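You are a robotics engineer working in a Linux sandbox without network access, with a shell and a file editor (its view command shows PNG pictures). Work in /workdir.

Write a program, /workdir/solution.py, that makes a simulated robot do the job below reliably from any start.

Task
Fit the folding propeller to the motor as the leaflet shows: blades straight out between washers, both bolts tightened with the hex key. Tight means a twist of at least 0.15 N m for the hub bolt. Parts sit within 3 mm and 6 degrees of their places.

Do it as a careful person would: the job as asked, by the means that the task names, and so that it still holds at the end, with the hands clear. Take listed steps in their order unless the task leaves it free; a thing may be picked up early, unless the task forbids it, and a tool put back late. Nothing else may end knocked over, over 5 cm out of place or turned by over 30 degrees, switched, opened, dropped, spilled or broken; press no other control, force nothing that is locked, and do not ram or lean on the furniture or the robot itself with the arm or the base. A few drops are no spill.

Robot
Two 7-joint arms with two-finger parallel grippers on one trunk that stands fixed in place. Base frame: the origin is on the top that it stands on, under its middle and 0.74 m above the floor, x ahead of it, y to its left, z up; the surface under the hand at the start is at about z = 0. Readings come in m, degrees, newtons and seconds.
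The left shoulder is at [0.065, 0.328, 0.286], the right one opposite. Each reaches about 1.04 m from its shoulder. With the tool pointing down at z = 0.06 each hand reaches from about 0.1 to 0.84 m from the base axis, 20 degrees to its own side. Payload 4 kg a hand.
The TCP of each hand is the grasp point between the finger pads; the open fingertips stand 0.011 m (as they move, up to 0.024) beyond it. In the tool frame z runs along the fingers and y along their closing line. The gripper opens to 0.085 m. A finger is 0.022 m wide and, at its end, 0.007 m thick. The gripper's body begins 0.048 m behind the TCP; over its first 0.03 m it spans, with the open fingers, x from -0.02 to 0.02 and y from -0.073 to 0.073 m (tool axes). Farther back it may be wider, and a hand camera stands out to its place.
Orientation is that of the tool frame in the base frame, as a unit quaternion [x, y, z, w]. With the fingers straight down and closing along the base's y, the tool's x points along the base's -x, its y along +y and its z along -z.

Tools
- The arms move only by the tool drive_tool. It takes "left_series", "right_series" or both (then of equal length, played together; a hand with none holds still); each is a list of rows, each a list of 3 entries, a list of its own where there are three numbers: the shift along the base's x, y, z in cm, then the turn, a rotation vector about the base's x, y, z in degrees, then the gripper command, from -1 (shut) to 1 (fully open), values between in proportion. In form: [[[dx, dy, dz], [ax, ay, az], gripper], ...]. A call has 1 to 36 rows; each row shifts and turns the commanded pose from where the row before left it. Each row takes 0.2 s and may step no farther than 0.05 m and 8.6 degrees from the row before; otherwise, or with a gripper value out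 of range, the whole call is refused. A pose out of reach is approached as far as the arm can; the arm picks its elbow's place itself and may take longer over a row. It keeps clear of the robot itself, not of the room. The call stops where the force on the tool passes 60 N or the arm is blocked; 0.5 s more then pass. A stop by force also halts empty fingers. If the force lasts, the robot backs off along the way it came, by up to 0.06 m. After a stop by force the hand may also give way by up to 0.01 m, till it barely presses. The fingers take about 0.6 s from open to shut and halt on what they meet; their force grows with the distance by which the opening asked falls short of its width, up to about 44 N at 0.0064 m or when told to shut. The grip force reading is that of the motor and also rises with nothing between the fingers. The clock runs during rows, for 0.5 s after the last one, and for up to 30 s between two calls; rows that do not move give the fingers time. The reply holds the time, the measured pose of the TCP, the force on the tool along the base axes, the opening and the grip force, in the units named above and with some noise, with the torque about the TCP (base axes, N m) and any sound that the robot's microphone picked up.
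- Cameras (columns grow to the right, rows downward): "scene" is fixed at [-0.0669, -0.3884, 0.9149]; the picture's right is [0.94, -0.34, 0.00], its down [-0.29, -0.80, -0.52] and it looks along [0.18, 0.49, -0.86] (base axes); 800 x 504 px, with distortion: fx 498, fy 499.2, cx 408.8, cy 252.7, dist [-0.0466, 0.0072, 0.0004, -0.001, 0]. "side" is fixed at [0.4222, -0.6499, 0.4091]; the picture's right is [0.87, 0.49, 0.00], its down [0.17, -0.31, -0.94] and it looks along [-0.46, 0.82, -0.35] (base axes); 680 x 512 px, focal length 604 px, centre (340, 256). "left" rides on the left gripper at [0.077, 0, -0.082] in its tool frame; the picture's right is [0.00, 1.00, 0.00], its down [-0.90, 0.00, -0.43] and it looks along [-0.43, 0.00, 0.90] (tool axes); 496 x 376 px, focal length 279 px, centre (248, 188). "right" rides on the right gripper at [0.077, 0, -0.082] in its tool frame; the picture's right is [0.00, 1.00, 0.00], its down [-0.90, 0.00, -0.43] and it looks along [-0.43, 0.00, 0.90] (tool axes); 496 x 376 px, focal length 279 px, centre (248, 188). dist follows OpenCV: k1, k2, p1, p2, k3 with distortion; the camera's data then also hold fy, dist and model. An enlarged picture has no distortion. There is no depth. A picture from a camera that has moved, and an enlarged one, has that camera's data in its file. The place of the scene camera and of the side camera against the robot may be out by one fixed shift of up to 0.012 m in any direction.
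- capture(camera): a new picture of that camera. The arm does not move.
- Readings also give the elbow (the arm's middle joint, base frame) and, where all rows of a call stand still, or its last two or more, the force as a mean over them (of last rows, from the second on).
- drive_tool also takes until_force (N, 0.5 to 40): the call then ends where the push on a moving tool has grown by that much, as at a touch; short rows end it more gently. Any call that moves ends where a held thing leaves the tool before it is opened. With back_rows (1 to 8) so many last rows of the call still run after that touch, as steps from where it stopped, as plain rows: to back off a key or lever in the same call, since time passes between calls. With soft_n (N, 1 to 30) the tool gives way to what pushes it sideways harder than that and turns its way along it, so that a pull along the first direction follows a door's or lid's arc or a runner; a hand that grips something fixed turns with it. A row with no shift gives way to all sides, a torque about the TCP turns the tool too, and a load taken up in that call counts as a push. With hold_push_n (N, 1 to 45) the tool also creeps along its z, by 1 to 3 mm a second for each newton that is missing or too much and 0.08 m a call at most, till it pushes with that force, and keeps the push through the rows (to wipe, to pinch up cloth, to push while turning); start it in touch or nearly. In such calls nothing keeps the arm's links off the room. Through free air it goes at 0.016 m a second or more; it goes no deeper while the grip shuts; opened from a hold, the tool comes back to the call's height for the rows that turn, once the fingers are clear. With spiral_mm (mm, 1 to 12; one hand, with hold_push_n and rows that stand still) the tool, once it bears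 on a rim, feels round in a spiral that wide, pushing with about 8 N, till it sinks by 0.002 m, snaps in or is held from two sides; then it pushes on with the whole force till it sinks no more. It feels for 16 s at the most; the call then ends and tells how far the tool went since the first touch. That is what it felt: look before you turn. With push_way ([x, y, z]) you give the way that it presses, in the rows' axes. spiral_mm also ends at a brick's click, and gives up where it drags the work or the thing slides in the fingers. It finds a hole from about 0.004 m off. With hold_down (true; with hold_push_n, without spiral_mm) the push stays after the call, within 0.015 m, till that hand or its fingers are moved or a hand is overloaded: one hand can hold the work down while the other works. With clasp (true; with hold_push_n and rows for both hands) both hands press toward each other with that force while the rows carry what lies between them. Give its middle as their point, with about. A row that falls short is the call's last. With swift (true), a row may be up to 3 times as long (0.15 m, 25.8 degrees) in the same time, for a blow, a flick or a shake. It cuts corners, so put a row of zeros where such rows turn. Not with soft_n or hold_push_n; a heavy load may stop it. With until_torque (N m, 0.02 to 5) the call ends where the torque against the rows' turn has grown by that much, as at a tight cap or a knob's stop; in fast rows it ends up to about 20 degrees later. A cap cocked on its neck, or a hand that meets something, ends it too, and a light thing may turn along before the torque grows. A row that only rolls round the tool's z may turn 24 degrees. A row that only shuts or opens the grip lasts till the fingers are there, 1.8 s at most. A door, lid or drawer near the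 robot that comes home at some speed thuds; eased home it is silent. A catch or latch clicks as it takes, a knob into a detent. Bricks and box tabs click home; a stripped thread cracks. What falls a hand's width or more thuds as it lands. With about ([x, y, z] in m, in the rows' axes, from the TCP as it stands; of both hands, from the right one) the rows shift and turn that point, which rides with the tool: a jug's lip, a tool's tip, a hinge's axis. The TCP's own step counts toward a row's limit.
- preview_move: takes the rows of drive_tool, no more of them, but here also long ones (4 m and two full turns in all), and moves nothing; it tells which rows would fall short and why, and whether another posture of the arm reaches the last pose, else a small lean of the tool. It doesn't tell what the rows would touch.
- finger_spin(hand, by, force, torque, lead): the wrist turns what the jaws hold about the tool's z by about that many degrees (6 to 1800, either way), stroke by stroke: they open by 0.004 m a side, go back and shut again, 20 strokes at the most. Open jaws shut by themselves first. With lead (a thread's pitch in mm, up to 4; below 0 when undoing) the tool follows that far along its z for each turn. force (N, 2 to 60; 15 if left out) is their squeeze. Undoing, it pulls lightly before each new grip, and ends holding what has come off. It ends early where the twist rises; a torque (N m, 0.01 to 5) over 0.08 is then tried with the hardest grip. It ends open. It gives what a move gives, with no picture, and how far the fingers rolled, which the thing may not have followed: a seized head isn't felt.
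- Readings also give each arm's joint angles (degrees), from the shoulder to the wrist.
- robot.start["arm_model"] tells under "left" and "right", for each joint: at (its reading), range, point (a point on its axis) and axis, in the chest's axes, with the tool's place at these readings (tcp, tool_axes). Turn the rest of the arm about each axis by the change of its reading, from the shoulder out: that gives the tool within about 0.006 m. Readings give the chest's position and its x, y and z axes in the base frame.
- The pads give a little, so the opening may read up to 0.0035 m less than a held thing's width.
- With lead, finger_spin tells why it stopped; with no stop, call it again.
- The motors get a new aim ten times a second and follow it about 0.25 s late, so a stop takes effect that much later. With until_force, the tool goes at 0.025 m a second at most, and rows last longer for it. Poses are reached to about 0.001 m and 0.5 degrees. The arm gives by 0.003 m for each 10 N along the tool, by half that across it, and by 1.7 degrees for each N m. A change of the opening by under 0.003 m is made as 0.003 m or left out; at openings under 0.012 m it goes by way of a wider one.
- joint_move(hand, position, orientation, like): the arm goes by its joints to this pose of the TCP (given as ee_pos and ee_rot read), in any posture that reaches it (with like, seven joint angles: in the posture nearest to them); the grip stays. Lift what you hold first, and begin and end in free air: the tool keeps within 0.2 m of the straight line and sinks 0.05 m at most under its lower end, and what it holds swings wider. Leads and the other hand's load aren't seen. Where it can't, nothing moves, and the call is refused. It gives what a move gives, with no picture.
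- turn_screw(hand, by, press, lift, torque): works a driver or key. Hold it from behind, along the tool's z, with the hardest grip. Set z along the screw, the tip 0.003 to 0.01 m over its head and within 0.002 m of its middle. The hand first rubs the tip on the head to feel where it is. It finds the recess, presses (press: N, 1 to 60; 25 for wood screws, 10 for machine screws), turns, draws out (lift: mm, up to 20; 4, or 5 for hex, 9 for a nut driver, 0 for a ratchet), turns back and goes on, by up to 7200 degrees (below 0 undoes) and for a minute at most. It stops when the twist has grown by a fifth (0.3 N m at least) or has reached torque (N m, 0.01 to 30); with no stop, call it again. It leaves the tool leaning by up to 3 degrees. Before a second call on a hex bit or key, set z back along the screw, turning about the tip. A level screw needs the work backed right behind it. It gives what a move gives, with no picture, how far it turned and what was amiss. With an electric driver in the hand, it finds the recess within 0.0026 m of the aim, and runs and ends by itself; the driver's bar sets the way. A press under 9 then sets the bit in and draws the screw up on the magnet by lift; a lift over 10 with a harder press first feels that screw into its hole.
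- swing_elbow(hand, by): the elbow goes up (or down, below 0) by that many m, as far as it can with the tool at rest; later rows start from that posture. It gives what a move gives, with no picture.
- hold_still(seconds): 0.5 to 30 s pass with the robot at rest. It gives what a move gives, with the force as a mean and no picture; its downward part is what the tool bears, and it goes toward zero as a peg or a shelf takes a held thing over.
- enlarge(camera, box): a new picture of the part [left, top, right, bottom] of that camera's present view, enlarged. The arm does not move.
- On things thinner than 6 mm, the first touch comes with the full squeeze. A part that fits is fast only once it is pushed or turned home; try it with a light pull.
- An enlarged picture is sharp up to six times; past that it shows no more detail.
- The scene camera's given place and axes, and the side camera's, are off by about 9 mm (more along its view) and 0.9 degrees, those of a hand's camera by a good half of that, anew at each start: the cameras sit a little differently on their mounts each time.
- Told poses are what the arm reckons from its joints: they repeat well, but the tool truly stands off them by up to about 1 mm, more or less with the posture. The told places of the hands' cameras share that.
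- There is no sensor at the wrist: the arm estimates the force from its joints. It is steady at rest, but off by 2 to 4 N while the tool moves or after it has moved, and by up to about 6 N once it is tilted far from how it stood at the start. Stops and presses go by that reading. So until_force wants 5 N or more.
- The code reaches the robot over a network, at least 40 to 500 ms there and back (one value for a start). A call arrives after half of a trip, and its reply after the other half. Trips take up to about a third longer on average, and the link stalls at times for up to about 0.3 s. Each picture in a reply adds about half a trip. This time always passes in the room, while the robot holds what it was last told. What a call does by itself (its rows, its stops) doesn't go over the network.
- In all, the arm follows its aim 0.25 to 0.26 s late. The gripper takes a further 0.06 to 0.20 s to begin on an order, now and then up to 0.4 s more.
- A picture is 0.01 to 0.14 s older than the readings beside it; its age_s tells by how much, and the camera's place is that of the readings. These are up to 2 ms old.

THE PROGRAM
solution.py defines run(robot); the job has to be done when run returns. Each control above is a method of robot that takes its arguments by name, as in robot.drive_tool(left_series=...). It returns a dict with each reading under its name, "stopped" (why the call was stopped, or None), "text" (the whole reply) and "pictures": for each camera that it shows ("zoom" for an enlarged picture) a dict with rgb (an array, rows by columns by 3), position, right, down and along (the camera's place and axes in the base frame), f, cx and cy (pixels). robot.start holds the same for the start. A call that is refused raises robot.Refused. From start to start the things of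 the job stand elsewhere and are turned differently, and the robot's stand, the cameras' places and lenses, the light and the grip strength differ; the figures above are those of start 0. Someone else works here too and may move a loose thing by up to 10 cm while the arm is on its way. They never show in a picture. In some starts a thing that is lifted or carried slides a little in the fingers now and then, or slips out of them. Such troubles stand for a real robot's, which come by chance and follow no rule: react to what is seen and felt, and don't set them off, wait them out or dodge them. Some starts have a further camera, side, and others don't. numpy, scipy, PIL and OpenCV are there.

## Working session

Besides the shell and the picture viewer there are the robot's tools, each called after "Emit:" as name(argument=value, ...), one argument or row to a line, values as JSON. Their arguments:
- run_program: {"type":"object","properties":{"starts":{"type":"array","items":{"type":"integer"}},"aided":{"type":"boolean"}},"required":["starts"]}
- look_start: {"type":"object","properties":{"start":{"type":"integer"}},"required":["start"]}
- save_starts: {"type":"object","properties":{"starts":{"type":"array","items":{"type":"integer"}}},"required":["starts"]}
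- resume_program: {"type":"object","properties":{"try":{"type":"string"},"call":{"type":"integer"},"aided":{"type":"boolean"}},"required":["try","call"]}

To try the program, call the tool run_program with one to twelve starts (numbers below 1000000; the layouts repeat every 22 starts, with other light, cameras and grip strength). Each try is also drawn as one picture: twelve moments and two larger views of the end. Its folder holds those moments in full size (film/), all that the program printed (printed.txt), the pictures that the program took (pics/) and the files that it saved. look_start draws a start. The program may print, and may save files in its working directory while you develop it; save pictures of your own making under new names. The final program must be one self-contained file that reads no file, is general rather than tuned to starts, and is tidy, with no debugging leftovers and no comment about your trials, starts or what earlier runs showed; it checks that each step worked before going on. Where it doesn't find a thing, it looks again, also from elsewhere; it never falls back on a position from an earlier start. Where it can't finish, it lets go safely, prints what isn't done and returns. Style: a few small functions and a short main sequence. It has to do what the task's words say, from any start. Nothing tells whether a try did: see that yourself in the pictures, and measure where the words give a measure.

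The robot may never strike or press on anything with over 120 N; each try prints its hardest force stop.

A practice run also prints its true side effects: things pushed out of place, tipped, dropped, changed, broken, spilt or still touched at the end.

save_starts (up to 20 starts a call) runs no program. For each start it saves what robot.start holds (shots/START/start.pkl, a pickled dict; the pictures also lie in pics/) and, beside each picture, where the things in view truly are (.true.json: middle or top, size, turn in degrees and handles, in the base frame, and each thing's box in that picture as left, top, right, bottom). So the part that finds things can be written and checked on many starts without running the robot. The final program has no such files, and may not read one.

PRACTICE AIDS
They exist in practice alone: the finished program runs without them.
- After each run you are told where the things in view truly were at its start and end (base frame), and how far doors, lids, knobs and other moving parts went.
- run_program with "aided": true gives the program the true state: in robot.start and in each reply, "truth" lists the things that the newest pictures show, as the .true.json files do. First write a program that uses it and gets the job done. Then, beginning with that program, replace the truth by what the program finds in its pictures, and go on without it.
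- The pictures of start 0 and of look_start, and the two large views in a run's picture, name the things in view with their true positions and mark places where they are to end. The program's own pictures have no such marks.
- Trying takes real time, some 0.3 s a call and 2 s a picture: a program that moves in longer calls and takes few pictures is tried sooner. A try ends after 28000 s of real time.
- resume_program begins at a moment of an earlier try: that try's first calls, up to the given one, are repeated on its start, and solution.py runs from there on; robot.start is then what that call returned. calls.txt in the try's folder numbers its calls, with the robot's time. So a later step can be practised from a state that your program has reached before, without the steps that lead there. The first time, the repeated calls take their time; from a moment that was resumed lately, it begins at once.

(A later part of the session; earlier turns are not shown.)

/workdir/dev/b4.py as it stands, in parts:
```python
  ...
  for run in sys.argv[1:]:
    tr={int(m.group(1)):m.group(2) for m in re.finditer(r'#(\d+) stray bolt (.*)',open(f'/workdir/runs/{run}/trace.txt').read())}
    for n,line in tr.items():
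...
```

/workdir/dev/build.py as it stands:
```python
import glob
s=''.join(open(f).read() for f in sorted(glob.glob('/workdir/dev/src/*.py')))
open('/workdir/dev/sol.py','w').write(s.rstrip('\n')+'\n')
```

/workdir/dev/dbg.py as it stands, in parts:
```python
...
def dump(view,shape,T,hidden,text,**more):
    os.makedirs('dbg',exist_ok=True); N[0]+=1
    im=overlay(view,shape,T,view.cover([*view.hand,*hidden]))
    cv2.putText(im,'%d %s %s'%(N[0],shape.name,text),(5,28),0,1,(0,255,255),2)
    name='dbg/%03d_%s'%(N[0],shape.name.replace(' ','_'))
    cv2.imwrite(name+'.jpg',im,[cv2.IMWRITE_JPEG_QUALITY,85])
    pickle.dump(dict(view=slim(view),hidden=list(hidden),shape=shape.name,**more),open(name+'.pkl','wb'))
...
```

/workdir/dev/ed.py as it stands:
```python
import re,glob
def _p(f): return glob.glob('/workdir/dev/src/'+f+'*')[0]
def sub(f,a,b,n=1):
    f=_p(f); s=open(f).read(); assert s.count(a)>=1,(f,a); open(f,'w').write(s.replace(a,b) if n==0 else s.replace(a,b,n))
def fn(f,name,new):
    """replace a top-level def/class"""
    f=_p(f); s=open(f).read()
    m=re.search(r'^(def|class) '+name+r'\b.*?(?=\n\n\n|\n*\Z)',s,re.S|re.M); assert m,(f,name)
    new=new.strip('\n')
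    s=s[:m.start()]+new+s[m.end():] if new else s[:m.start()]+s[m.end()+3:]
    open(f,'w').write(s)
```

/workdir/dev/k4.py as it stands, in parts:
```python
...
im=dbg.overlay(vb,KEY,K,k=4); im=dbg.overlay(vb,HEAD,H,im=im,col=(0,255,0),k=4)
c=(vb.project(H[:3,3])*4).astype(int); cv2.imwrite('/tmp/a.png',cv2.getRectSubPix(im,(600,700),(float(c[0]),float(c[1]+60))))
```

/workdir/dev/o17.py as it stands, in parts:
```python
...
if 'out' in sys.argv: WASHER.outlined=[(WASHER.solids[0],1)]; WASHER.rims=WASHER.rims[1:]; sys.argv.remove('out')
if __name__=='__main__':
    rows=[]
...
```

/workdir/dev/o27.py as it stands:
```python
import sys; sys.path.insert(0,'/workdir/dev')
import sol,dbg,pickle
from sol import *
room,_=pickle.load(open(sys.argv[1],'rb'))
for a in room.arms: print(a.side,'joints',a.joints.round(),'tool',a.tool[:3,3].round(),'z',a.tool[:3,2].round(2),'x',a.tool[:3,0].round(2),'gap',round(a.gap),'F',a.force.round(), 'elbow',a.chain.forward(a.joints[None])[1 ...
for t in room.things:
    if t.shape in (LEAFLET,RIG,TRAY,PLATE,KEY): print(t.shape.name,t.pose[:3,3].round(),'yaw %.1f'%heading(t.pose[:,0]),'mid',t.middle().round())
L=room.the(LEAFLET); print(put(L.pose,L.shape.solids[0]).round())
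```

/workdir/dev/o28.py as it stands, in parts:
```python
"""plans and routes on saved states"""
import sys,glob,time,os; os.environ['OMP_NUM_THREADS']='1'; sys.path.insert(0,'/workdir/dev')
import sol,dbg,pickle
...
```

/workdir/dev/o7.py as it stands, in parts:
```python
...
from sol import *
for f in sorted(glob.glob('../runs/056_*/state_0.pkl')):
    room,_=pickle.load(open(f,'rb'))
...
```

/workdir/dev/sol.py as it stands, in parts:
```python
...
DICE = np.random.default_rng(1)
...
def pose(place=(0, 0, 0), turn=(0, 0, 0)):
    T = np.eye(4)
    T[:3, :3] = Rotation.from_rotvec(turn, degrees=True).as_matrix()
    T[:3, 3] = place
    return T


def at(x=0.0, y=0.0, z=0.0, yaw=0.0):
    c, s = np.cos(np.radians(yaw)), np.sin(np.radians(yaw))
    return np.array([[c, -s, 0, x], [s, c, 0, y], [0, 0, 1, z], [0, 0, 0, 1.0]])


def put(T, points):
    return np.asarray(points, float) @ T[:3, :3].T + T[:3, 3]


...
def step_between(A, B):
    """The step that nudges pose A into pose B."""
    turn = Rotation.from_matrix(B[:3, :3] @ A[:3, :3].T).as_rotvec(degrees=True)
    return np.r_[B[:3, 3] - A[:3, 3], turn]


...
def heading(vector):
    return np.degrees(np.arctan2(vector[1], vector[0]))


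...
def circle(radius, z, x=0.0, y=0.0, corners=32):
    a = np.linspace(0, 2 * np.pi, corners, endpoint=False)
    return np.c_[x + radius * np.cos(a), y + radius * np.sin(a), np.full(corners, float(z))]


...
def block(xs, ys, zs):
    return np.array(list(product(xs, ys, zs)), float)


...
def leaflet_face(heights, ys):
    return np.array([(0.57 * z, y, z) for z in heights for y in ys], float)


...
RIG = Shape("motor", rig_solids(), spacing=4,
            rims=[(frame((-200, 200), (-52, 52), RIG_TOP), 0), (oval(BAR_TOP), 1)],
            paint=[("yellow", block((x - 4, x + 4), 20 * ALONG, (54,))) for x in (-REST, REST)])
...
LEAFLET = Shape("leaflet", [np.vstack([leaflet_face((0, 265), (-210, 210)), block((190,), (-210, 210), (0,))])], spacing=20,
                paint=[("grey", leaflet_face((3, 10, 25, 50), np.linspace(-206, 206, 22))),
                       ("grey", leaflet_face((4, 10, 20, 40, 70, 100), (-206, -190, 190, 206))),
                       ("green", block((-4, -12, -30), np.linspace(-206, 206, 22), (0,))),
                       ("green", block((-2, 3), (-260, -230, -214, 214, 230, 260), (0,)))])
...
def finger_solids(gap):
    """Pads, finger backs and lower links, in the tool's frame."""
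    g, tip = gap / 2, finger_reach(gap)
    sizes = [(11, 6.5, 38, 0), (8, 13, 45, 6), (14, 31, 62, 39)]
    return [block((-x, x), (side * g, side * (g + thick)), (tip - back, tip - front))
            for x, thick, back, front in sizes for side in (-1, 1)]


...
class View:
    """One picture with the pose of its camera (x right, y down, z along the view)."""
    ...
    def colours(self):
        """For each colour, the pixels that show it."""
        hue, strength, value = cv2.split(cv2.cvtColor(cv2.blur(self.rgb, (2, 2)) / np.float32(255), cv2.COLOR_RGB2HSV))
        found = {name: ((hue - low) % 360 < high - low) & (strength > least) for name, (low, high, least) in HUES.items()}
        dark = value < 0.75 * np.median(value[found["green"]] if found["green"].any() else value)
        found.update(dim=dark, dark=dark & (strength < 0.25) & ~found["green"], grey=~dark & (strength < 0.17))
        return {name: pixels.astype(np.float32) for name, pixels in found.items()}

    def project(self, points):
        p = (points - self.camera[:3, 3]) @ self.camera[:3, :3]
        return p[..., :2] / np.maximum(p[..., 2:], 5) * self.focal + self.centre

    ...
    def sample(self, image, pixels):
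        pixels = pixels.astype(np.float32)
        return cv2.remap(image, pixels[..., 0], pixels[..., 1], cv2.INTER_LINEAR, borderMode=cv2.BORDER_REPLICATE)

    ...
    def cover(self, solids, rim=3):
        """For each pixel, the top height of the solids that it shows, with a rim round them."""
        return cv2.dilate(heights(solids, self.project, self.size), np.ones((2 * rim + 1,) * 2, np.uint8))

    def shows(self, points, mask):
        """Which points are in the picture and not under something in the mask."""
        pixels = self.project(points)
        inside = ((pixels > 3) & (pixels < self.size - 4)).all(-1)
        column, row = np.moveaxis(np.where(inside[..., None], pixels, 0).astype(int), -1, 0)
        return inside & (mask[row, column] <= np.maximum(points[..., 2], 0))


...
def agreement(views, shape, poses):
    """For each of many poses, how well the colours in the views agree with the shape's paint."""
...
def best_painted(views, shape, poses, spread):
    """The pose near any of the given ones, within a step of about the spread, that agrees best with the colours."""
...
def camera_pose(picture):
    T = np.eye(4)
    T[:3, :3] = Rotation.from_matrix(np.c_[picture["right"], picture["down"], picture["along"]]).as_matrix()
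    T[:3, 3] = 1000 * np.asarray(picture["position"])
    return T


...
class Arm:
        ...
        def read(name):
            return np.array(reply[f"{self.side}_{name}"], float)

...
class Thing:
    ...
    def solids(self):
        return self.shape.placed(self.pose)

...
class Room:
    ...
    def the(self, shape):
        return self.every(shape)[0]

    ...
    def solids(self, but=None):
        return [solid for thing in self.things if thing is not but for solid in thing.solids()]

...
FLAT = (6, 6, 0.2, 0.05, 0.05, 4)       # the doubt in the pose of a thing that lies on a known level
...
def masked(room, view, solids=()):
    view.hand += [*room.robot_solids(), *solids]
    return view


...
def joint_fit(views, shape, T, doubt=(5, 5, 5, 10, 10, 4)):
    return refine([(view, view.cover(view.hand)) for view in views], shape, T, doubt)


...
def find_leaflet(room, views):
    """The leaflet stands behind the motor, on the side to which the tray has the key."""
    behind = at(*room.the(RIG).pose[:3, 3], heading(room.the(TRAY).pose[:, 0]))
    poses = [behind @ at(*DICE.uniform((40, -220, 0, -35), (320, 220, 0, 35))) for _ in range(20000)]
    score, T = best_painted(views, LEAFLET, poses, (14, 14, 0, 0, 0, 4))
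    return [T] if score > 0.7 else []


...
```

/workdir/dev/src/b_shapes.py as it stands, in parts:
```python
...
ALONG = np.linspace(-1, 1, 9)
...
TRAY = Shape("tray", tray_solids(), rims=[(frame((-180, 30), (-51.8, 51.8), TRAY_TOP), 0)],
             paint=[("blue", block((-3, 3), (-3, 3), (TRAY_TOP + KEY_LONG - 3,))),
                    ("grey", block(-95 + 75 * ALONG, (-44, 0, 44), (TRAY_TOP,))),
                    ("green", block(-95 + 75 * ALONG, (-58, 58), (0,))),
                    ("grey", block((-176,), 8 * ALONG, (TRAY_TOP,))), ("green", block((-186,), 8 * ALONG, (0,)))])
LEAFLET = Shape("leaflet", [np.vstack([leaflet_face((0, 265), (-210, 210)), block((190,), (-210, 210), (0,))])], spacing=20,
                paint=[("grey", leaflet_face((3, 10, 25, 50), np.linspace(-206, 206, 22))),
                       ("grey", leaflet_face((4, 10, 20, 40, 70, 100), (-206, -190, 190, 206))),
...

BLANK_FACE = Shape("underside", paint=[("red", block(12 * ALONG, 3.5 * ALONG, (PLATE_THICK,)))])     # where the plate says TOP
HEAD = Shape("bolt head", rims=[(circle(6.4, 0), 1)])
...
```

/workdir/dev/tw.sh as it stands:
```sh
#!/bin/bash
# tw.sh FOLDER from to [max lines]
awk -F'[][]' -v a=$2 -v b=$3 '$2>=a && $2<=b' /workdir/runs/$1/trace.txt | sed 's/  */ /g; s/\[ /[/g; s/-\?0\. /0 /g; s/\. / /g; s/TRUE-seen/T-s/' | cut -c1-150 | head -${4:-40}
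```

```bash
cd /workdir; dev/tw.sh 074_start71 237 400 200 | grep -v "look_down\|inspect\|fallen\|STEP\|search\|aside" | cut -c1-150 | head -30; grep STOPPED runs/074_start71/trace.txt | cut -c1-120
```

```text
[237] straightened [1.5 -0.6 -0.1 0 0 0 ]
[237] pick blade l m-0.0 t25 yaw158 at [276 661 0.] w 32 44
[243] #46 look_again blade q0.82 n222 [-1.3 0.3 0 0 0 0.1] T-s [-0.1 -1.8 0.7] yaw -0.3 tilt 0.0
[246] feel False short 0.3 F [2 -1 1.] 
[248] gap 32.0
[248] set l m-4.3 t25 yaw-90 at [155 222 54.]
[252] STOPPED joint_move stopped (left hand): the held thing left the tool; the commanded pose is now the measured one
[252] !! in travel : a blade is lost
[267] #48 round blade 5 face None slant 6 T-s [-1.8 0.7 2.4] yaw 0.2 tilt 7.0
[267] found [210 156 10.] slant 6 T-s [-1.8 0.7 2.4] yaw 0.2 tilt 7.0
[272] pick blade r m-3.8 t23 yaw170 at [117 172 8.] w 32 44
[282] #51 look_again blade q0.85 n227 [-2.3 0.7 1.2 -1.7 -0.6 0.3] T-s [0.4 -0.6 -0.6] yaw -0.1 tilt 7.0
[285] feel False short 0.1 F [-3 -1 2.] 
[287] gap 32.0
[287] set r m-0.3 t25 yaw-79 at [348 9 0.]
[294] STOPPED drive_tool stopped in row 4 (right hand): the force on the tool passed its limit at 66 N (the readings are from after the stop); the com
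[295] feel True short 15.9 F [-1 -1 4.] z 50.7
[297] !! in set_down : a blade is lost
[317] #53 round blade 5 face True slant 0 T-s [5.8 0.6 7.7] yaw -1.7 tilt 18.0
[317] found [401 128 6.] slant 0 T-s [5.8 0.6 7.7] yaw -1.7 tilt 18.0
[322] drag blade right [401 128 6.] [-42 -42 0.] tilt 35
[328] feel True short 15.4 F [-2 -1 3.] 
[332] !! in fit_part : a blade is lost
[359] #59 round blade 5 face None slant 23 T-s [0.7 -0.1 0.9] yaw -0.1 tilt 23.0
[359] found [469 95 13.] slant 23 T-s [0.7 -0.1 0.9] yaw -0.1 tilt 23.0
[367] !! in plan_drag : a blade is lost
[387] #63 round blade 5 face None slant 23 T-s [-0.2 1.3 -0.9] yaw 0.0 tilt 23.0
[387] found [470 94 15.] slant 23 T-s [-0.2 1.3 -0.9] yaw 0.0 tilt 23.0
[395] !! in plan_drag : a blade is lost
[100] STOPPED joint_move stopped (left hand): the held thing left the tool; the commanded pose is now the measured one
[252] STOPPED joint_move stopped (left hand): the held thing left the tool; the commanded pose is now the measured one
[294] STOPPED drive_tool stopped in row 4 (right hand): the force on the tool passed its limit at 66 N (the readings are
```

View /workdir/runs/074_start71/film.png

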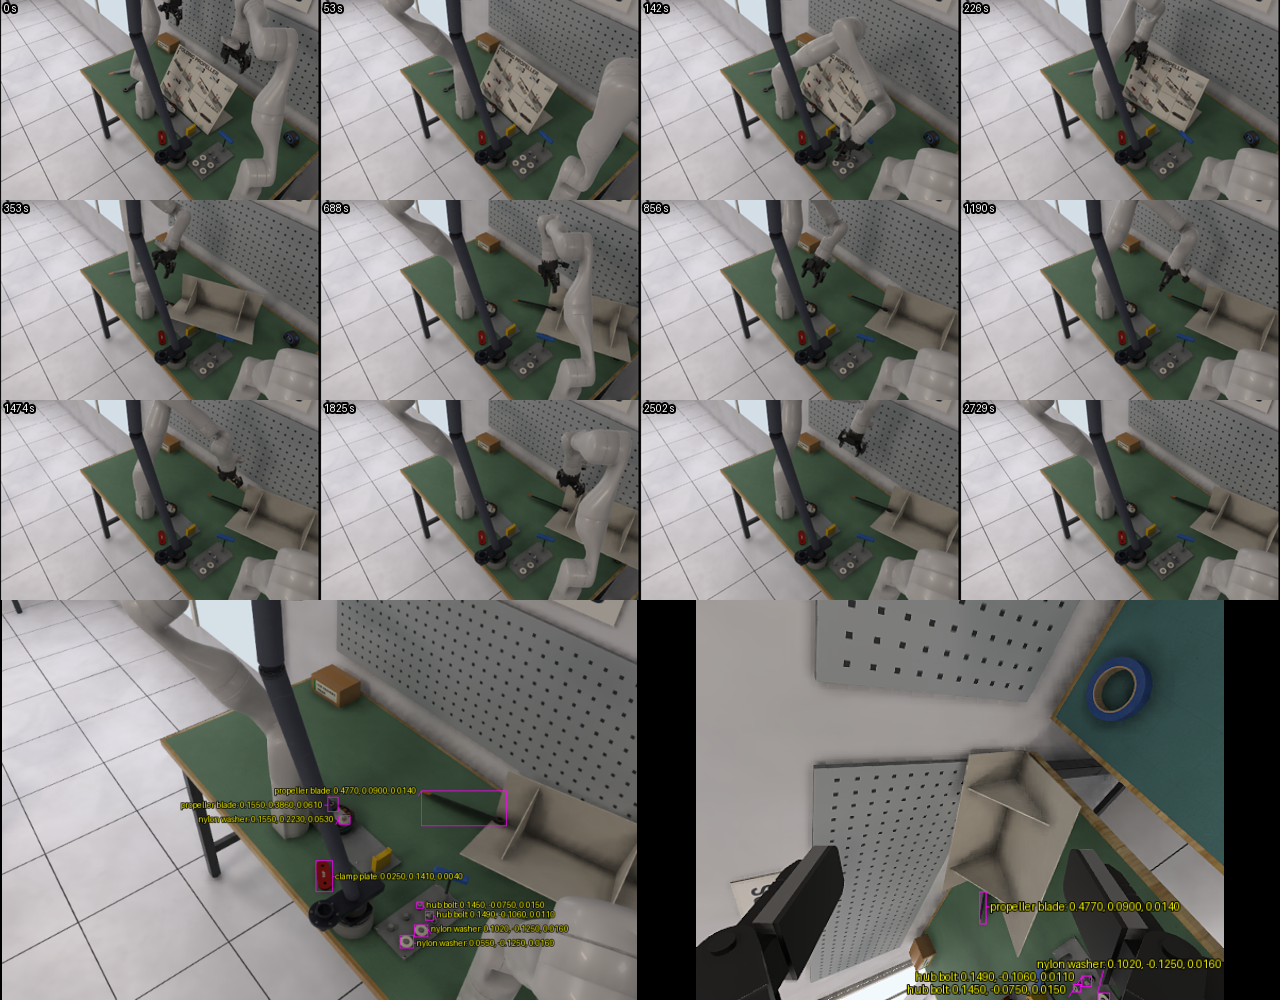

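```bash
cd /workdir; for d in 074_start71 074_start39 074_start36 074_start32 074_start45 074_start51 071_start5; do python3 dev/o27.py runs/$d/state_0.pkl | grep leaflet; done; cat > dev/o29.py <<'EOF'
"""leaflet fits on the survey pictures of runs"""
import sys,glob,json,os; os.environ['OMP_NUM_THREADS']='1'; sys.path.insert(0,'/workdir/dev')
import sol,dbg,pickle
from sol import *
def load(d):
    room,_=pickle.load(open(d+'/state_0.pkl','rb')); views=[]
    for f in sorted(glob.glob(d+'/pics/*left.png')+glob.glob(d+'/pics/*right.png')):
        j=json.load(open(f[:-3]+'json'))
        if j['position'][2]>.44 and j['along'][2]<-.96 and len(views)<4:
            j['rgb']=cv2.imread(f)[...,::-1].copy(); arm=room.arms['right' in f]
            told=camera_pose(j); v=View(j,told); 
            tool=told@inv(arm.mount); v.hand=[put(tool,s) for s in finger_solids(85)]; views.append(masked(room,v))
    return room,views
if __name__=='__main__':
    room,views=load('/workdir/runs/'+sys.argv[1]); L=room.the(LEAFLET); ims=[]
    for v in views:
        im=v.rgb[...,::-1].copy()
        for col,m in LEAFLET.paint:
            for p in v.project(put(L.pose,m)).clip(-999,999): cv2.circle(im,(int(p[0]),int(p[1])),1,(0,0,255) if col=='grey' else (0,255,255),-1)
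        ims.append(im)
    cv2.imwrite('/tmp/a.png',np.vstack([np.hstack(ims[:2]),np.hstack(ims[2:])]))
EOF
python3 dev/o29.py 074_start71
```

```text
leaflet [460. 118.  -0.] yaw 8.9 mid [574. 135. 102.]
leaflet [280. 318.   0.] yaw 16.2 mid [391. 349. 102.]
leaflet [293. 144.  -0.] yaw 0.8 mid [409. 144. 102.]
leaflet [354. 152.   0.] yaw 3.8 mid [469. 159. 102.]
leaflet [-31. 329.  -0.] yaw -173.0 mid [-146.  316.  102.]
leaflet [ -73. -369.   -0.] yaw 170.1 mid [-187. -348.  102.]
leaflet [223. 219.  -0.] yaw 0.5 mid [338. 219. 102.]
```

View /tmp/a.png

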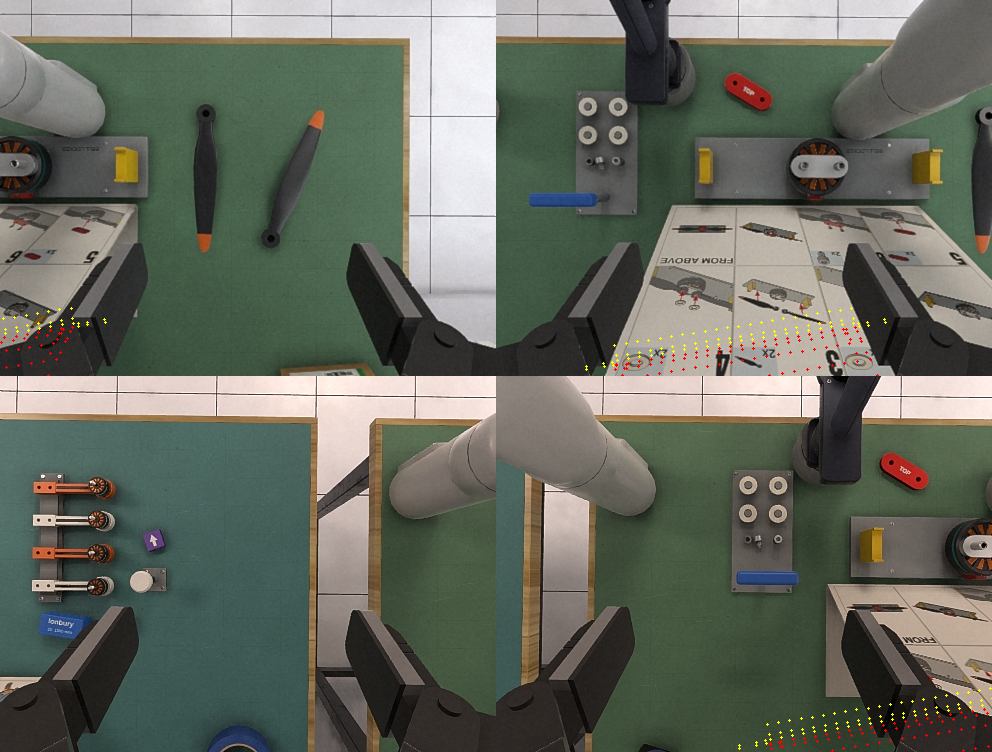

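```bash
cd /workdir; cat > dev/o30.py <<'EOF'
import sys,glob,json,os,re; os.environ['OMP_NUM_THREADS']='1'; sys.path.insert(0,'/workdir/dev')
import sol,dbg,pickle,o29
from sol import *
truth={}
for f in glob.glob('/workdir/shots/*/pics/*.true.json'):
    j=json.load(open(f))
    for t in j if isinstance(j,list) else j.get('things',[]):
        if t['name']=='leaflet': truth[int(f.split('/')[3])%22]=t
data={}
for d in sorted(glob.glob('/workdir/runs/0[4-9]*')):
    n=int(d.split('start')[-1])
    if not os.path.exists(d+'/state_0.pkl'): continue
    try: room,views=o29.load(d)
    except Exception as e: continue
    if len(views)<4: continue
    L=room.the(LEAFLET).pose
    if n%22 not in truth:
        for f in sorted(glob.glob(d+'/dbg/*.pkl'))[:400]:
            p=pickle.load(open(f,'rb')); tr=p.get('truth',[]) if isinstance(p,dict) else p[3]
            for t in tr:
                if t['name']=='leaflet': truth.setdefault(n%22,t)
            if n%22 in truth: break
    data[n]=(room,views,L)
print(sorted(data),sorted(truth))
out={}
for n,(room,views,L) in data.items():
    t=truth.get(n%22); T=at(*1000*np.array(t['centre'][:2]),0,t['yaw']+90)@at(-95) if t else L
    out[n]=(room,views,T); e=step_between(T,L)
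    if norm(e)>12 or not t: print(n,bool(t),e.round())
pickle.dump(out,open('/workdir/dev/leaf.pkl','wb'))
EOF
python3 dev/o30.py
```

```text
[0, 1, 2, 3, 4, 5, 6, 7, 8, 9, 10, 11, 12, 13, 14, 15, 16, 17, 18, 19, 25, 27, 32, 35, 36, 38, 39, 45, 46, 47, 51, 53, 57, 71] [0, 1, 2, 3, 4, 5, 6, 7, 8, 9, 10, 11, 12, 13, 14, 15, 16, 17]
18 False [0. 0. 0. 0. 0. 0.]
19 False [0. 0. 0. 0. 0. 0.]
27 True [ 253. -122.   -0.    0.    0.    8.]
71 True [239. -99.  -0.   0.   0.   9.]
```

```bash
cd /workdir; cat > dev/o31.py <<'EOF'
import sys,os,time; os.environ['OMP_NUM_THREADS']='1'; sys.path.insert(0,'/workdir/dev')
import sol,dbg,pickle
from sol import *
data=pickle.load(open('/workdir/dev/leaf.pkl','rb'))
for n,(room,views,T) in data.items():
    vs=[];ss=[];rg=[]
    for v in views:
        h,s,val=cv2.split(cv2.cvtColor(cv2.blur(v.rgb,(2,2))/np.float32(255),cv2.COLOR_RGB2HSV)); g=v.colours['green']>0
        ref=np.median(val[g]) if g.any() else np.median(val); mask=v.cover(v.hand,5)
        P=put(T,leaflet_face(np.linspace(8,250,12),np.linspace(-195,195,20))); ok=v.shows(P,mask); px=v.project(P)[None]
        vs+=list(v.sample(val,px)[0][ok]/ref); ss+=list(v.sample(s,px)[0][ok])
        P=put(room.the(RIG).pose,block(np.r_[-150:-60:10,60:150:10],(-45,45),(8,))); ok=v.shows(P,mask); rg+=list(v.sample(val,v.project(P)[None])[0][ok]/ref)
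    print(n,len(vs),'V %.2f %.2f S %.2f rig %.2f'%(*np.percentile(vs,(25,50)),np.percentile(ss,75),np.percentile(rg,80)),end=' | ')
EOF
python3 dev/o31.py
```

```text
0 94 V 1.05 1.80 S 0.10 rig 1.17 | 1 107 V 1.25 1.54 S 0.05 rig 1.26 | 3 125 V 1.21 1.75 S 0.07 rig 1.18 | 9 122 V 1.30 1.50 S 0.11 rig 1.26 | 7 71 V 1.35 1.68 S 0.05 rig 1.29 | 4 201 V 1.35 1.74 S 0.07 rig 1.14 | 2 171 V 1.61 1.92 S 0.10 rig 1.12 | 10 127 V 1.67 1.85 S 0.10 rig 1.06 | 11 150 V 1.46 1.75 S 0.08 rig 1.13 | 12 108 V 1.07 1.42 S 0.15 rig 1.23 | 8 119 V 1.19 1.55 S 0.11 rig 1.23 | 13 93 V 1.32 1.62 S 0.12 rig 1.26 | 14 212 V 1.24 1.86 S 0.19 rig 1.21 | 15 169 V 1.59 1.95 S 0.13 rig 1.24 | 16 89 V 1.05 1.47 S 0.09 rig 1.22 | 17 199 V 1.31 1.64 S 0.06 rig 1.17 | 18 100 V 1.30 1.64 S 0.08 rig 1.24 | 19 116 V 1.17 1.66 S 0.07 rig 1.27 | 5 324 V 1.06 1.70 S 0.10 rig 1.12 | 6 195 V 1.34 1.75 S 0.08 rig 1.13 | 25 141 V 1.01 1.85 S 0.07 rig 1.12 | 27 278 V 1.30 1.67 S 0.11 rig 1.23 | 35 92 V 1.29 1.57 S 0.15 rig 1.19 | 38 77 V 1.17 1.48 S 0.04 rig 1.25 | 46 190 V 1.17 1.71 S 0.20 rig 1.12 | 47 109 V 1.34 1.76 S 0.07 rig 1.18 | 53 142 V 1.21 1.68 S 0.14 rig 1.31 | 57 98 V 0.72 1.33 S 0.24 rig 1.15 | 32 121 V 1.65 1.86 S 0.07 rig 1.22 | 36 201 V 1.45 1.86 S 0.04 rig 1.24 | 39 155 V 1.36 1.66 S 0.10 rig 1.18 | 45 111 V 1.31 1.61 S 0.09 rig 1.17 | 51 77 V 1.34 1.53 S 0.13 rig 1.21 | 71 287 V 1.41 1.84 S 0.15 rig 1.32 | 
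```

```bash
cd /workdir/dev; cat > e_tmp.py <<'EOF'
from ed import *
sub('c','''        dark = value < 0.75 * np.median(value[found["green"]] if found["green"].any() else value)
        found.update(dim=dark, dark=dark & (strength < 0.25) & ~found["green"], grey=~dark & (strength < 0.17))
''','''        value /= np.median(value[found["green"]] if found["green"].any() else value) + 1e-3
        dim, paper = value < 0.75, (value > 1.3) & (strength < 0.35)
        found.update(dim=dim, dark=dim & (strength < 0.25) & ~found["green"], grey=~dim & (strength < 0.17), paper=paper, bare=~paper)
''')
s=open('src/b_shapes.py').read()
a=s.index('                paint=[("grey", leaflet_face((3'); b=s.index('BLANK_FACE')
s=s[:a]+'''                rims=[(leaflet_face((2, 263), (-210, 210))[[0, 1, 3, 2]], 1)],
                paint=[("paper", leaflet_face((6, 14, 30), 204 * ALONG)), ("paper", leaflet_face(70 + 60 * ALONG, 204 * ALONG)),
                       ("paper", leaflet_face(60 + 54 * ALONG, (-204, 204))), ("bare", block((-4, -12, -30, -60), 204 * ALONG, (0,))),
                       ("green", block((-2, 3), (-260, -230, -216, 216, 230, 260), (0,)))])

'''+s[b:]
open('src/b_shapes.py','w').write(s)
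EOF
python3 e_tmp.py && python3 build.py; cat > o31.py <<'EOF'
import sys,os,time; os.environ['OMP_NUM_THREADS']='1'; sys.path.insert(0,'/workdir/dev')
import sol,dbg,pickle
from sol import *
data=pickle.load(open('/workdir/dev/leaf.pkl','rb'))
for n,(room,views,T) in list(data.items())[int(sys.argv[1])::2]:
    behind = at(*room.the(RIG).pose[:3, 3], heading(room.the(TRAY).pose[:, 0])); t0=time.time()
    poses = np.array([behind @ at(*DICE.uniform((40, -220, 0, -35), (320, 220, 0, 35))) for _ in range(8000)])
    s,S=best_painted(views,LEAFLET,poses,(14,14,0,0,0,4)); fit=joint_fit(views,LEAFLET,S,FLAT); t=time.time()-t0
    far=poses[norm(poses[:,:2,3]-T[:2,3],axis=1)>70]; far=far[np.argsort(agreement(views,LEAFLET,far))[-5:]]
    e=step_between(T,fit.pose)[[0,1,5]]
    print(n,'%.2f q%.2f'%(s,fit.quality),'' if norm(e)<5 else e.round(),'wrong %.2f q%.2f'%(agreement(views,LEAFLET,far).max(),max(joint_fit(views,LEAFLET,W,FLAT).quality for W in far)),end=' | ')
print('%.1fs'%t)
EOF
(python3 o31.py 0 > /tmp/x1 2>&1 & python3 o31.py 1 > /tmp/x2 2>&1; wait); cat /tmp/x1 /tmp/x2
```

```text
0 0.95 q0.88 [ 6.  2. -0.] wrong 0.80 q0.22 | 3 0.93 q0.80 [ 5. -3.  0.] wrong 0.80 q0.41 | 7 0.97 q0.84  wrong 0.84 q0.61 | 2 0.90 q0.47 [ 9.  2. -3.] wrong 0.85 q0.51 | 11 0.95 q0.87  wrong 0.85 q0.22 | 8 0.88 q0.74 [-5. -4. -1.] wrong 0.81 q0.27 | 14 0.93 q0.72 [6. 1. 0.] wrong 0.85 q0.28 | 16 0.89 q0.83  wrong 0.76 q0.41 | 18 0.91 q0.83  wrong 0.78 q0.44 | 5 0.82 q0.28 [26. 14. -7.] wrong 0.81 q0.22 | 25 0.92 q0.48 [18.  2. -4.] wrong 0.81 q0.45 | 35 0.92 q0.43 [-21.   3.  -8.] wrong 0.82 q0.53 | 46 0.90 q0.78 [ 6. -0.  0.] wrong 0.84 q0.26 | 53 0.90 q0.18 [ -80. -112.  -24.] wrong 0.86 q0.24 | 32 0.93 q0.64 [-6. -5.  2.] wrong 0.89 q0.27 | 39 0.91 q0.70 [-7. -0. -0.] wrong 0.84 q0.15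 | 51 0.94 q0.61  wrong 0.81 q0.50 | 1.2s
1 0.91 q0.99 [ 7.  3. -0.] wrong 0.75 q0.28 | 9 0.90 q0.27 [-68. -99. -24.] wrong 0.86 q0.26 | 4 0.90 q0.68 [-6.  4. -0.] wrong 0.78 q0.34 | 10 0.95 q0.73 [-4. -6. -0.] wrong 0.85 q0.32 | 12 0.84 q0.14 [-31. 238.  12.] wrong 0.81 q0.16 | 13 0.88 q0.37 [-19.  -4.  -7.] wrong 0.78 q0.31 | 15 0.96 q0.84 [-5. -1. -0.] wrong 0.83 q0.55 | 17 0.93 q0.29 [ 31.   9. -10.] wrong 0.81 q0.17 | 19 0.91 q0.75 [ 3. -8. -0.] wrong 0.78 q0.26 | 6 0.92 q0.99 [ 4. -3.  1.] wrong 0.84 q0.26 | 27 0.83 q0.31 [12.  1. -5.] wrong 0.81 q0.17 | 38 0.92 q0.87 [ 5. -2. -0.] wrong 0.78 q0.55 | 47 0.92 q0.41 [10.  2. -6.] wrong 0.79 q0.53 | 57 0.88 q0.29 [-36.   7. -12.] wrong 0.76 q0.28 | 36 0.93 q0.84 [-10.   9.   0.] wrong 0.84 q0.23 | 45 0.89 q0.72 [ 4. -5. -1.] wrong 0.76 q0.27 | 71 0.86 q0.36 [15.  6. -6.] wrong 0.81 q0.26 | 1.4s
```

```bash
cd /workdir/dev; cat > o31.py <<'EOF'
import sys,os,time; os.environ['OMP_NUM_THREADS']='1'; sys.path.insert(0,'/workdir/dev')
import sol,dbg,pickle
from sol import *
data=pickle.load(open('/workdir/dev/leaf.pkl','rb')); Y=np.linspace(-206,206,22); F=leaflet_face
sides=("green", block((-2, 3), (-260, -230, -214, 214, 230, 260), (0,)))
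V={'A':[("grey",F((3,10,25,50),Y)),("grey",F((4,10,20,40,70,100),(-206,-190,190,206))),("green",block((-4,-12,-30),Y,(0,))),sides,("bare",block((-4,-12,-30),Y,(0,))),("paper",F((3,10,25,50),Y))],
   'B':[("paper",F((3,7,12,25),Y)),("paper",F((4,10,20,40,70,100),(-206,-200,200,206))),("bare",block((-3,-6,-12,-30),Y,(0,))),sides],
   'C':[("paper",F((3,7,12,25),Y)),("grey",F((4,10,20,40,70,100),(-206,-190,190,206))),("bare",block((-3,-6,-12,-30),Y,(0,))),sides,("green",block((-3,-6),Y,(0,)))],
   'D':[("paper",F((3,7,12,25),Y)),("grey",F((4,10,20,40,70,100),(-206,-190,190,206))),("bare",block((-3,-6,-12,-30),Y,(0,))),sides]}
for k in sys.argv[1]:
  LEAFLET.paint=V[k]; out=[]; qs=[]; ss=[]; ws=[]
  for n,(room,views,T) in data.items():
    behind = at(*room.the(RIG).pose[:3, 3], heading(room.the(TRAY).pose[:, 0]))
    poses = np.array([behind @ at(*DICE.uniform((40, -220, 0, -35), (320, 220, 0, 35))) for _ in range(20000)])
    s,S=best_painted(views,LEAFLET,poses,(14,14,0,0,0,4)); fit=joint_fit(views,LEAFLET,S,FLAT)
    far=poses[norm(poses[:,:2,3]-T[:2,3],axis=1)>100]; w=agreement(views,LEAFLET,far).max()
    c=LEAFLET.solids[0]; e=norm(put(T,c)-put(S,c),axis=1).max(); e2=norm(put(T,c)-put(fit.pose,c),axis=1).max()
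    if max(e,e2)>15: out.append('%d e%.0f/%.0f s%.2f q%.2f'%(n,e,e2,s,fit.quality))
    qs.append(fit.quality); ss.append(s); ws.append(s-w)
  print(k,'s',np.sort(ss)[[0,1,2,17]].round(2),'q',np.sort(qs)[[0,1,2,17]].round(2),'margin',np.sort(ws)[[0,1,2,17]].round(2),out,flush=True)
EOF
(python3 o31.py AB > /tmp/x1 2>&1 & python3 o31.py CD > /tmp/x2 2>&1; wait); cat /tmp/x1 /tmp/x2
```

```text
A s [0.71 0.73 0.78 0.93] q [0.53 0.54 0.56 0.78] margin [0.06 0.07 0.08 0.13] ['2 e24/16 s0.88 q0.62', '5 e16/10 s0.78 q0.62', '57 e17/15 s0.89 q0.53', '36 e17/15 s0.95 q0.85']
B s [0.82 0.82 0.83 0.91] q [0.12 0.32 0.35 0.76] margin [0.   0.01 0.02 0.11] ['9 e167/159 s0.82 q0.32', '2 e25/16 s0.90 q0.65', '12 e241/237 s0.85 q0.12', '8 e34/36 s0.84 q0.44', '5 e16/12 s0.83 q0.59', '25 e58/54 s0.85 q0.40', '53 e15/13 s0.90 q0.69', '57 e97/99 s0.82 q0.35']
C s [0.79 0.79 0.84 0.92] q [0.42 0.52 0.53 0.79] margin [0.05 0.06 0.07 0.13] ['2 e24/11 s0.89 q0.71', '13 e22/20 s0.91 q0.79', '57 e16/15 s0.86 q0.53', '32 e23/25 s0.93 q0.42']
D s [0.81 0.82 0.82 0.93] q [0.18 0.41 0.52 0.75] margin [0.02 0.05 0.07 0.11] ['9 e79/78 s0.89 q0.41', '2 e25/16 s0.90 q0.64', '13 e22/20 s0.89 q0.79', '14 e178/175 s0.81 q0.18', '5 e15/11 s0.85 q0.60', '53 e15/13 s0.93 q0.69', '57 e18/15 s0.89 q0.53']
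```

```bash
cd /workdir/dev; cat > e_tmp.py <<'EOF'
from ed import *
s=open('src/b_shapes.py').read()
a=s.index('                paint=[("paper", leaflet_face((6'); b=s.index('BLANK_FACE')
s=s[:a]+'''                paint=[*product(("grey", "paper"), [leaflet_face((3, 10, 25, 50), np.linspace(-206, 206, 22))]),
                       *product(("green", "bare"), [block((-4, -12, -30), np.linspace(-206, 206, 22), (0,))]),
                       ("grey", leaflet_face((4, 10, 20, 40, 70, 100), (-206, -190, 190, 206))),
                       ("green", block((-2, 3), (-260, -230, -214, 214, 230, 260), (0,)))])

'''+s[b:]
open('src/b_shapes.py','w').write(s)
sub('g','''    return [T] if score > 0.7 else []
''','''    fit = joint_fit(views, LEAFLET, T, FLAT)
    return [fit.pose] if score + fit.quality > 1.25 - 0.02 * len(views) else []
''')
EOF
python3 e_tmp.py && python3 build.py; cd ..; dev/tw.sh 074_start45 356 1355 2000 | grep "stray\|found\|search\| pick \|!! in" | awk '/stray/{ if ($5>=0.6 || $0~/\[(19|20)[0-9] 7[0-9][0-9] /) print; next} {print}' | sed 's/T-s.*//; s/stray bolt//; s/ head.*//' | cut -c1-70 | sed -n '8,70p' | tr '\n' ';'
```

```text
[381] #105  0.82 f1161 [146 792 3.] slant 74;[408] pick bolt l m-3.2 t45 yaw-15 at [155 626 5.] w 13 25.0;[425] !! in travel : a bolt is lost;[425] search bolt [64 643 285.];[429] #113  0.97 f281 [70 641 6.] slant 90;[429] #114  0.62 f281 [128 651 11.] slant 90;[430] #116  0.77 f1378 [70 642 7.] slant 90;[430] found [58 644 6.] slant 90 ;[439] pick bolt l m-7.5 t-35 yaw-13 at [70 642 7.] w 13 23;[446] #120  0.84 f1058 [70 641 10.] slant 102;[480] pick bolt l m-3.9 t45 yaw0 at [155 626 5.] w 13 25.0;[494] !! in travel : a bolt is lost;[494] search bolt [196 722 182.];[498] #128  0.65 f281 [182 726 3.] slant 74;[499] #129  0.44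 f1382 [196 722 20.] slant 180;[500] #131  0.65 f492 [184 714 3.] slant 74;[501] #133  0.44 f1378 [196 722 20.] slant 180;[503] #135  0.67 f494 [184 715 3.] slant 74;[504] #136  0.43 f1378 [196 722 20.] slant 180;[505] #138  0.71 f488 [184 714 3.] slant 74;[506] #141  0.43 f1378 [196 722 20.] slant 180;[509] #144  0.68 f490 [183 716 3.] slant 74;[510] #145  0.42 f1378 [196 722 20.] slant 180;[511] #146  0.71 f495 [184 714 3.] slant 74;[512] #148  0.43 f1378 [196 722 20.] slant 180;[514] #151  0.69 f492 [184 714 3.] slant 74;[515] #153  0.44 f1378 [196 722 20.] slant 180;[521] #157  0.67 f524 [206 724 6.] slant 90;[524] #161  0.71 f525 [207 721 6.] slant 90;[524] #162  0.60 f525 [179 451 15.] slant 90;[527] #165  0.73 f521 [207 721 6.] slant 90;[528] #166  0.37 f1475 [206 716 6.] slant 90;[531] #167  0.74 f281 [182 713 3.] slant 74;[532] #168  0.44 f1475 [196 700 3.] slant 74;[533] #171  0.56 f525 [200 700 3.] slant 74;[534] #172  0.41 f1486 [199 700 3.] slant 74;[535] #173  0.69 f524 [211 715 3.] slant 74;[536] #174  0.41 f1475 [192 700 3.] slant 74;[537] #175  0.62 f521 [182 716 3.] slant 74;[538] #176  0.42 f1475 [195 700 3.] slant 74;[539] #179  0.69 f526 [211 715 3.] slant 75;[540] #181  0.40 f1475 [191 700 3.] slant 74;[542] #183  0.63 f525 [182 716 3.] slant 74;[543] #185  0.44 f1475 [200 700 3.] slant 75;[547] #187  0.70 f281 [200 736 3.] slant 74;[567] #208  0.69 f281 [96 431 11.] slant 74;[567] #209  0.67 f281 [201 741 3.] slant 74;[567] #210  0.69 f281 [122 416 63.] slant 75;[567] #212  0.62 f281 [95 451 15.] slant 90;[570] #216  0.43 f1470 [201 741 3.] slant 74;[575] #223  0.67 f524 [207 737 6.] slant 90;[576] #224  0.45 f1470 [192 741 3.] slant 74;[577] #225  0.68 f522 [196 710 6.] slant 90;[578] #226  0.36 f1470 [207 715 6.] slant 90;[579] #228  0.66 f521 [196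 710 6.] slant 90;[585] #236  0.67 f521 [211 729 3.] slant 74;[586] #237  0.44 f1455 [192 741 3.] slant 74;[587] #238  0.65 f519 [200 711 6.] slant 90;[588] #239  0.39 f1470 [196 712 3.] slant 75;[591] #242  0.78 f487 [184 732 3.] slant 75;[607] #249  0.65 f470 [143 260 78.] slant 74;[619] found [190 450 12.] slant 93 ;[625] pick bolt l m-9.2 t-38 yaw-178 at [178 450 12.] w 13 23;
```

```bash
cd /workdir/dev; wc -l src/*.py; cp -r src src_bak11; grep -n "^def \|^class " src/h_handling.py src/f_planning.py src/g_finding.py
```

```text
   172 src/a_geometry.py
   168 src/b_shapes.py
   192 src/c_pictures.py
   216 src/d_arms.py
   157 src/e_room.py
   323 src/f_planning.py
   300 src/g_finding.py
   301 src/h_handling.py
   145 src/i_key.py
   104 src/j_main.py
  2078 total
src/h_handling.py:9:def close_up(arm, thing):
src/h_handling.py:15:def look_again(room, arm, thing):
src/h_handling.py:32:def feel_down(arm, depth):
src/h_handling.py:37:def pick(room, thing, stop):
src/h_handling.py:72:def marks_of(base):
src/h_handling.py:76:def base_at(room, T):
src/h_handling.py:82:def seat_on(base, T):
src/h_handling.py:91:def free_poses(room, arm, poses):
src/h_handling.py:97:def vantage(room, arm, marks, T):
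src/h_handling.py:110:def check_hold(arm):
src/h_handling.py:119:def check_key_hold(room, arm, T):
src/h_handling.py:136:def line_up(room, arm, base, seat):
src/h_handling.py:155:def lower_onto(room, arm, goal):
src/h_handling.py:175:def set_down(room, stop):
src/h_handling.py:195:def let_go(arm):
src/h_handling.py:204:def carry(room, thing, move):
src/h_handling.py:215:def drag(room, thing):
src/h_handling.py:232:def straighten(room, blade, goal):
src/h_handling.py:249:def next_places(room, thing, goal):
src/h_handling.py:261:def check_seat(room, thing, step, slack=2.5):
src/h_handling.py:273:def is_in_the_way(room, thing):
src/h_handling.py:279:def fit_part(room, step):
src/f_planning.py:16:def finest(options):
src/f_planning.py:21:def grasp(point, yaw, tilt, sink, width, merit=0.0, spare=12.0, drop=0.0, inward=None, part=at()):
src/f_planning.py:31:def raising_grasps(height, yaw, width):
src/f_planning.py:38:def shifting_grasps():
src/f_planning.py:49:def grasps(shape, start, goal):
src/f_planning.py:81:def effort(a, b):
src/f_planning.py:86:def postures_for(space, poses, gap):
src/f_planning.py:112:def way_on(shape, T, grip):
src/f_planning.py:123:def stops_at(space, shape, T, grip):
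src/f_planning.py:147:def best_move(spaces, shape, start, goal):
src/f_planning.py:160:def resting_places(room, thing):
src/f_planning.py:169:def on_end(shape, place):
src/f_planning.py:175:def plan_move(room, thing, goals):
src/f_planning.py:192:def open_shifts(room, thing):
src/f_planning.py:208:def plan_drag(room, thing):
src/f_planning.py:226:def plan_swing(room, blade, goal):
src/f_planning.py:242:def steadied(arm, postures, rows):
src/f_planning.py:252:def leg(arm, a, b, steady):
src/f_planning.py:261:def route(space, start, goal, steady, spare):
src/f_planning.py:295:def waypoints(chain, postures):
src/f_planning.py:306:def travel(room, arm, goal):
src/g_finding.py:9:def lookout(room, arm, place):
src/g_finding.py:19:def outlooks(room, near=None):
src/g_finding.py:33:def masked(room, view, solids=()):
src/g_finding.py:38:def doubt_in(shape, T):
src/g_finding.py:45:def laid_out(view, shape, poses, pixel, solids):
src/g_finding.py:61:def blobs(room, view, shape):
src/g_finding.py:73:def painted_things(room, views, shape):
src/g_finding.py:86:def joint_fit(views, shape, T, doubt=(5, 5, 5, 10, 10, 4)):
src/g_finding.py:90:def best_lean(views, shape, T):
src/g_finding.py:103:def fallen_things(room, views, shape):
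src/g_finding.py:117:def look_round(room, thing):
src/g_finding.py:135:def swung_fit(views, T):
src/g_finding.py:141:def look_down_on(room, thing):
src/g_finding.py:156:def find_leaflet(room, views):
src/g_finding.py:165:def table_outline(views):
src/g_finding.py:171:def survey(room):
src/g_finding.py:190:def spots(view, mask, size):
src/g_finding.py:199:def is_empty(view, sleeve):
src/g_finding.py:206:def likeness(view, shape, fit, mask):
src/g_finding.py:215:def stray_fit(view, shape, pixel, solids):
src/g_finding.py:231:def small_things(room, arm, view, shape):
src/g_finding.py:249:def sightings(room, arm, views, shape, near):
src/g_finding.py:260:def believed(room, shape, near):
src/g_finding.py:275:def search(room, shape, near):
src/g_finding.py:287:def survey_tray(room):
```

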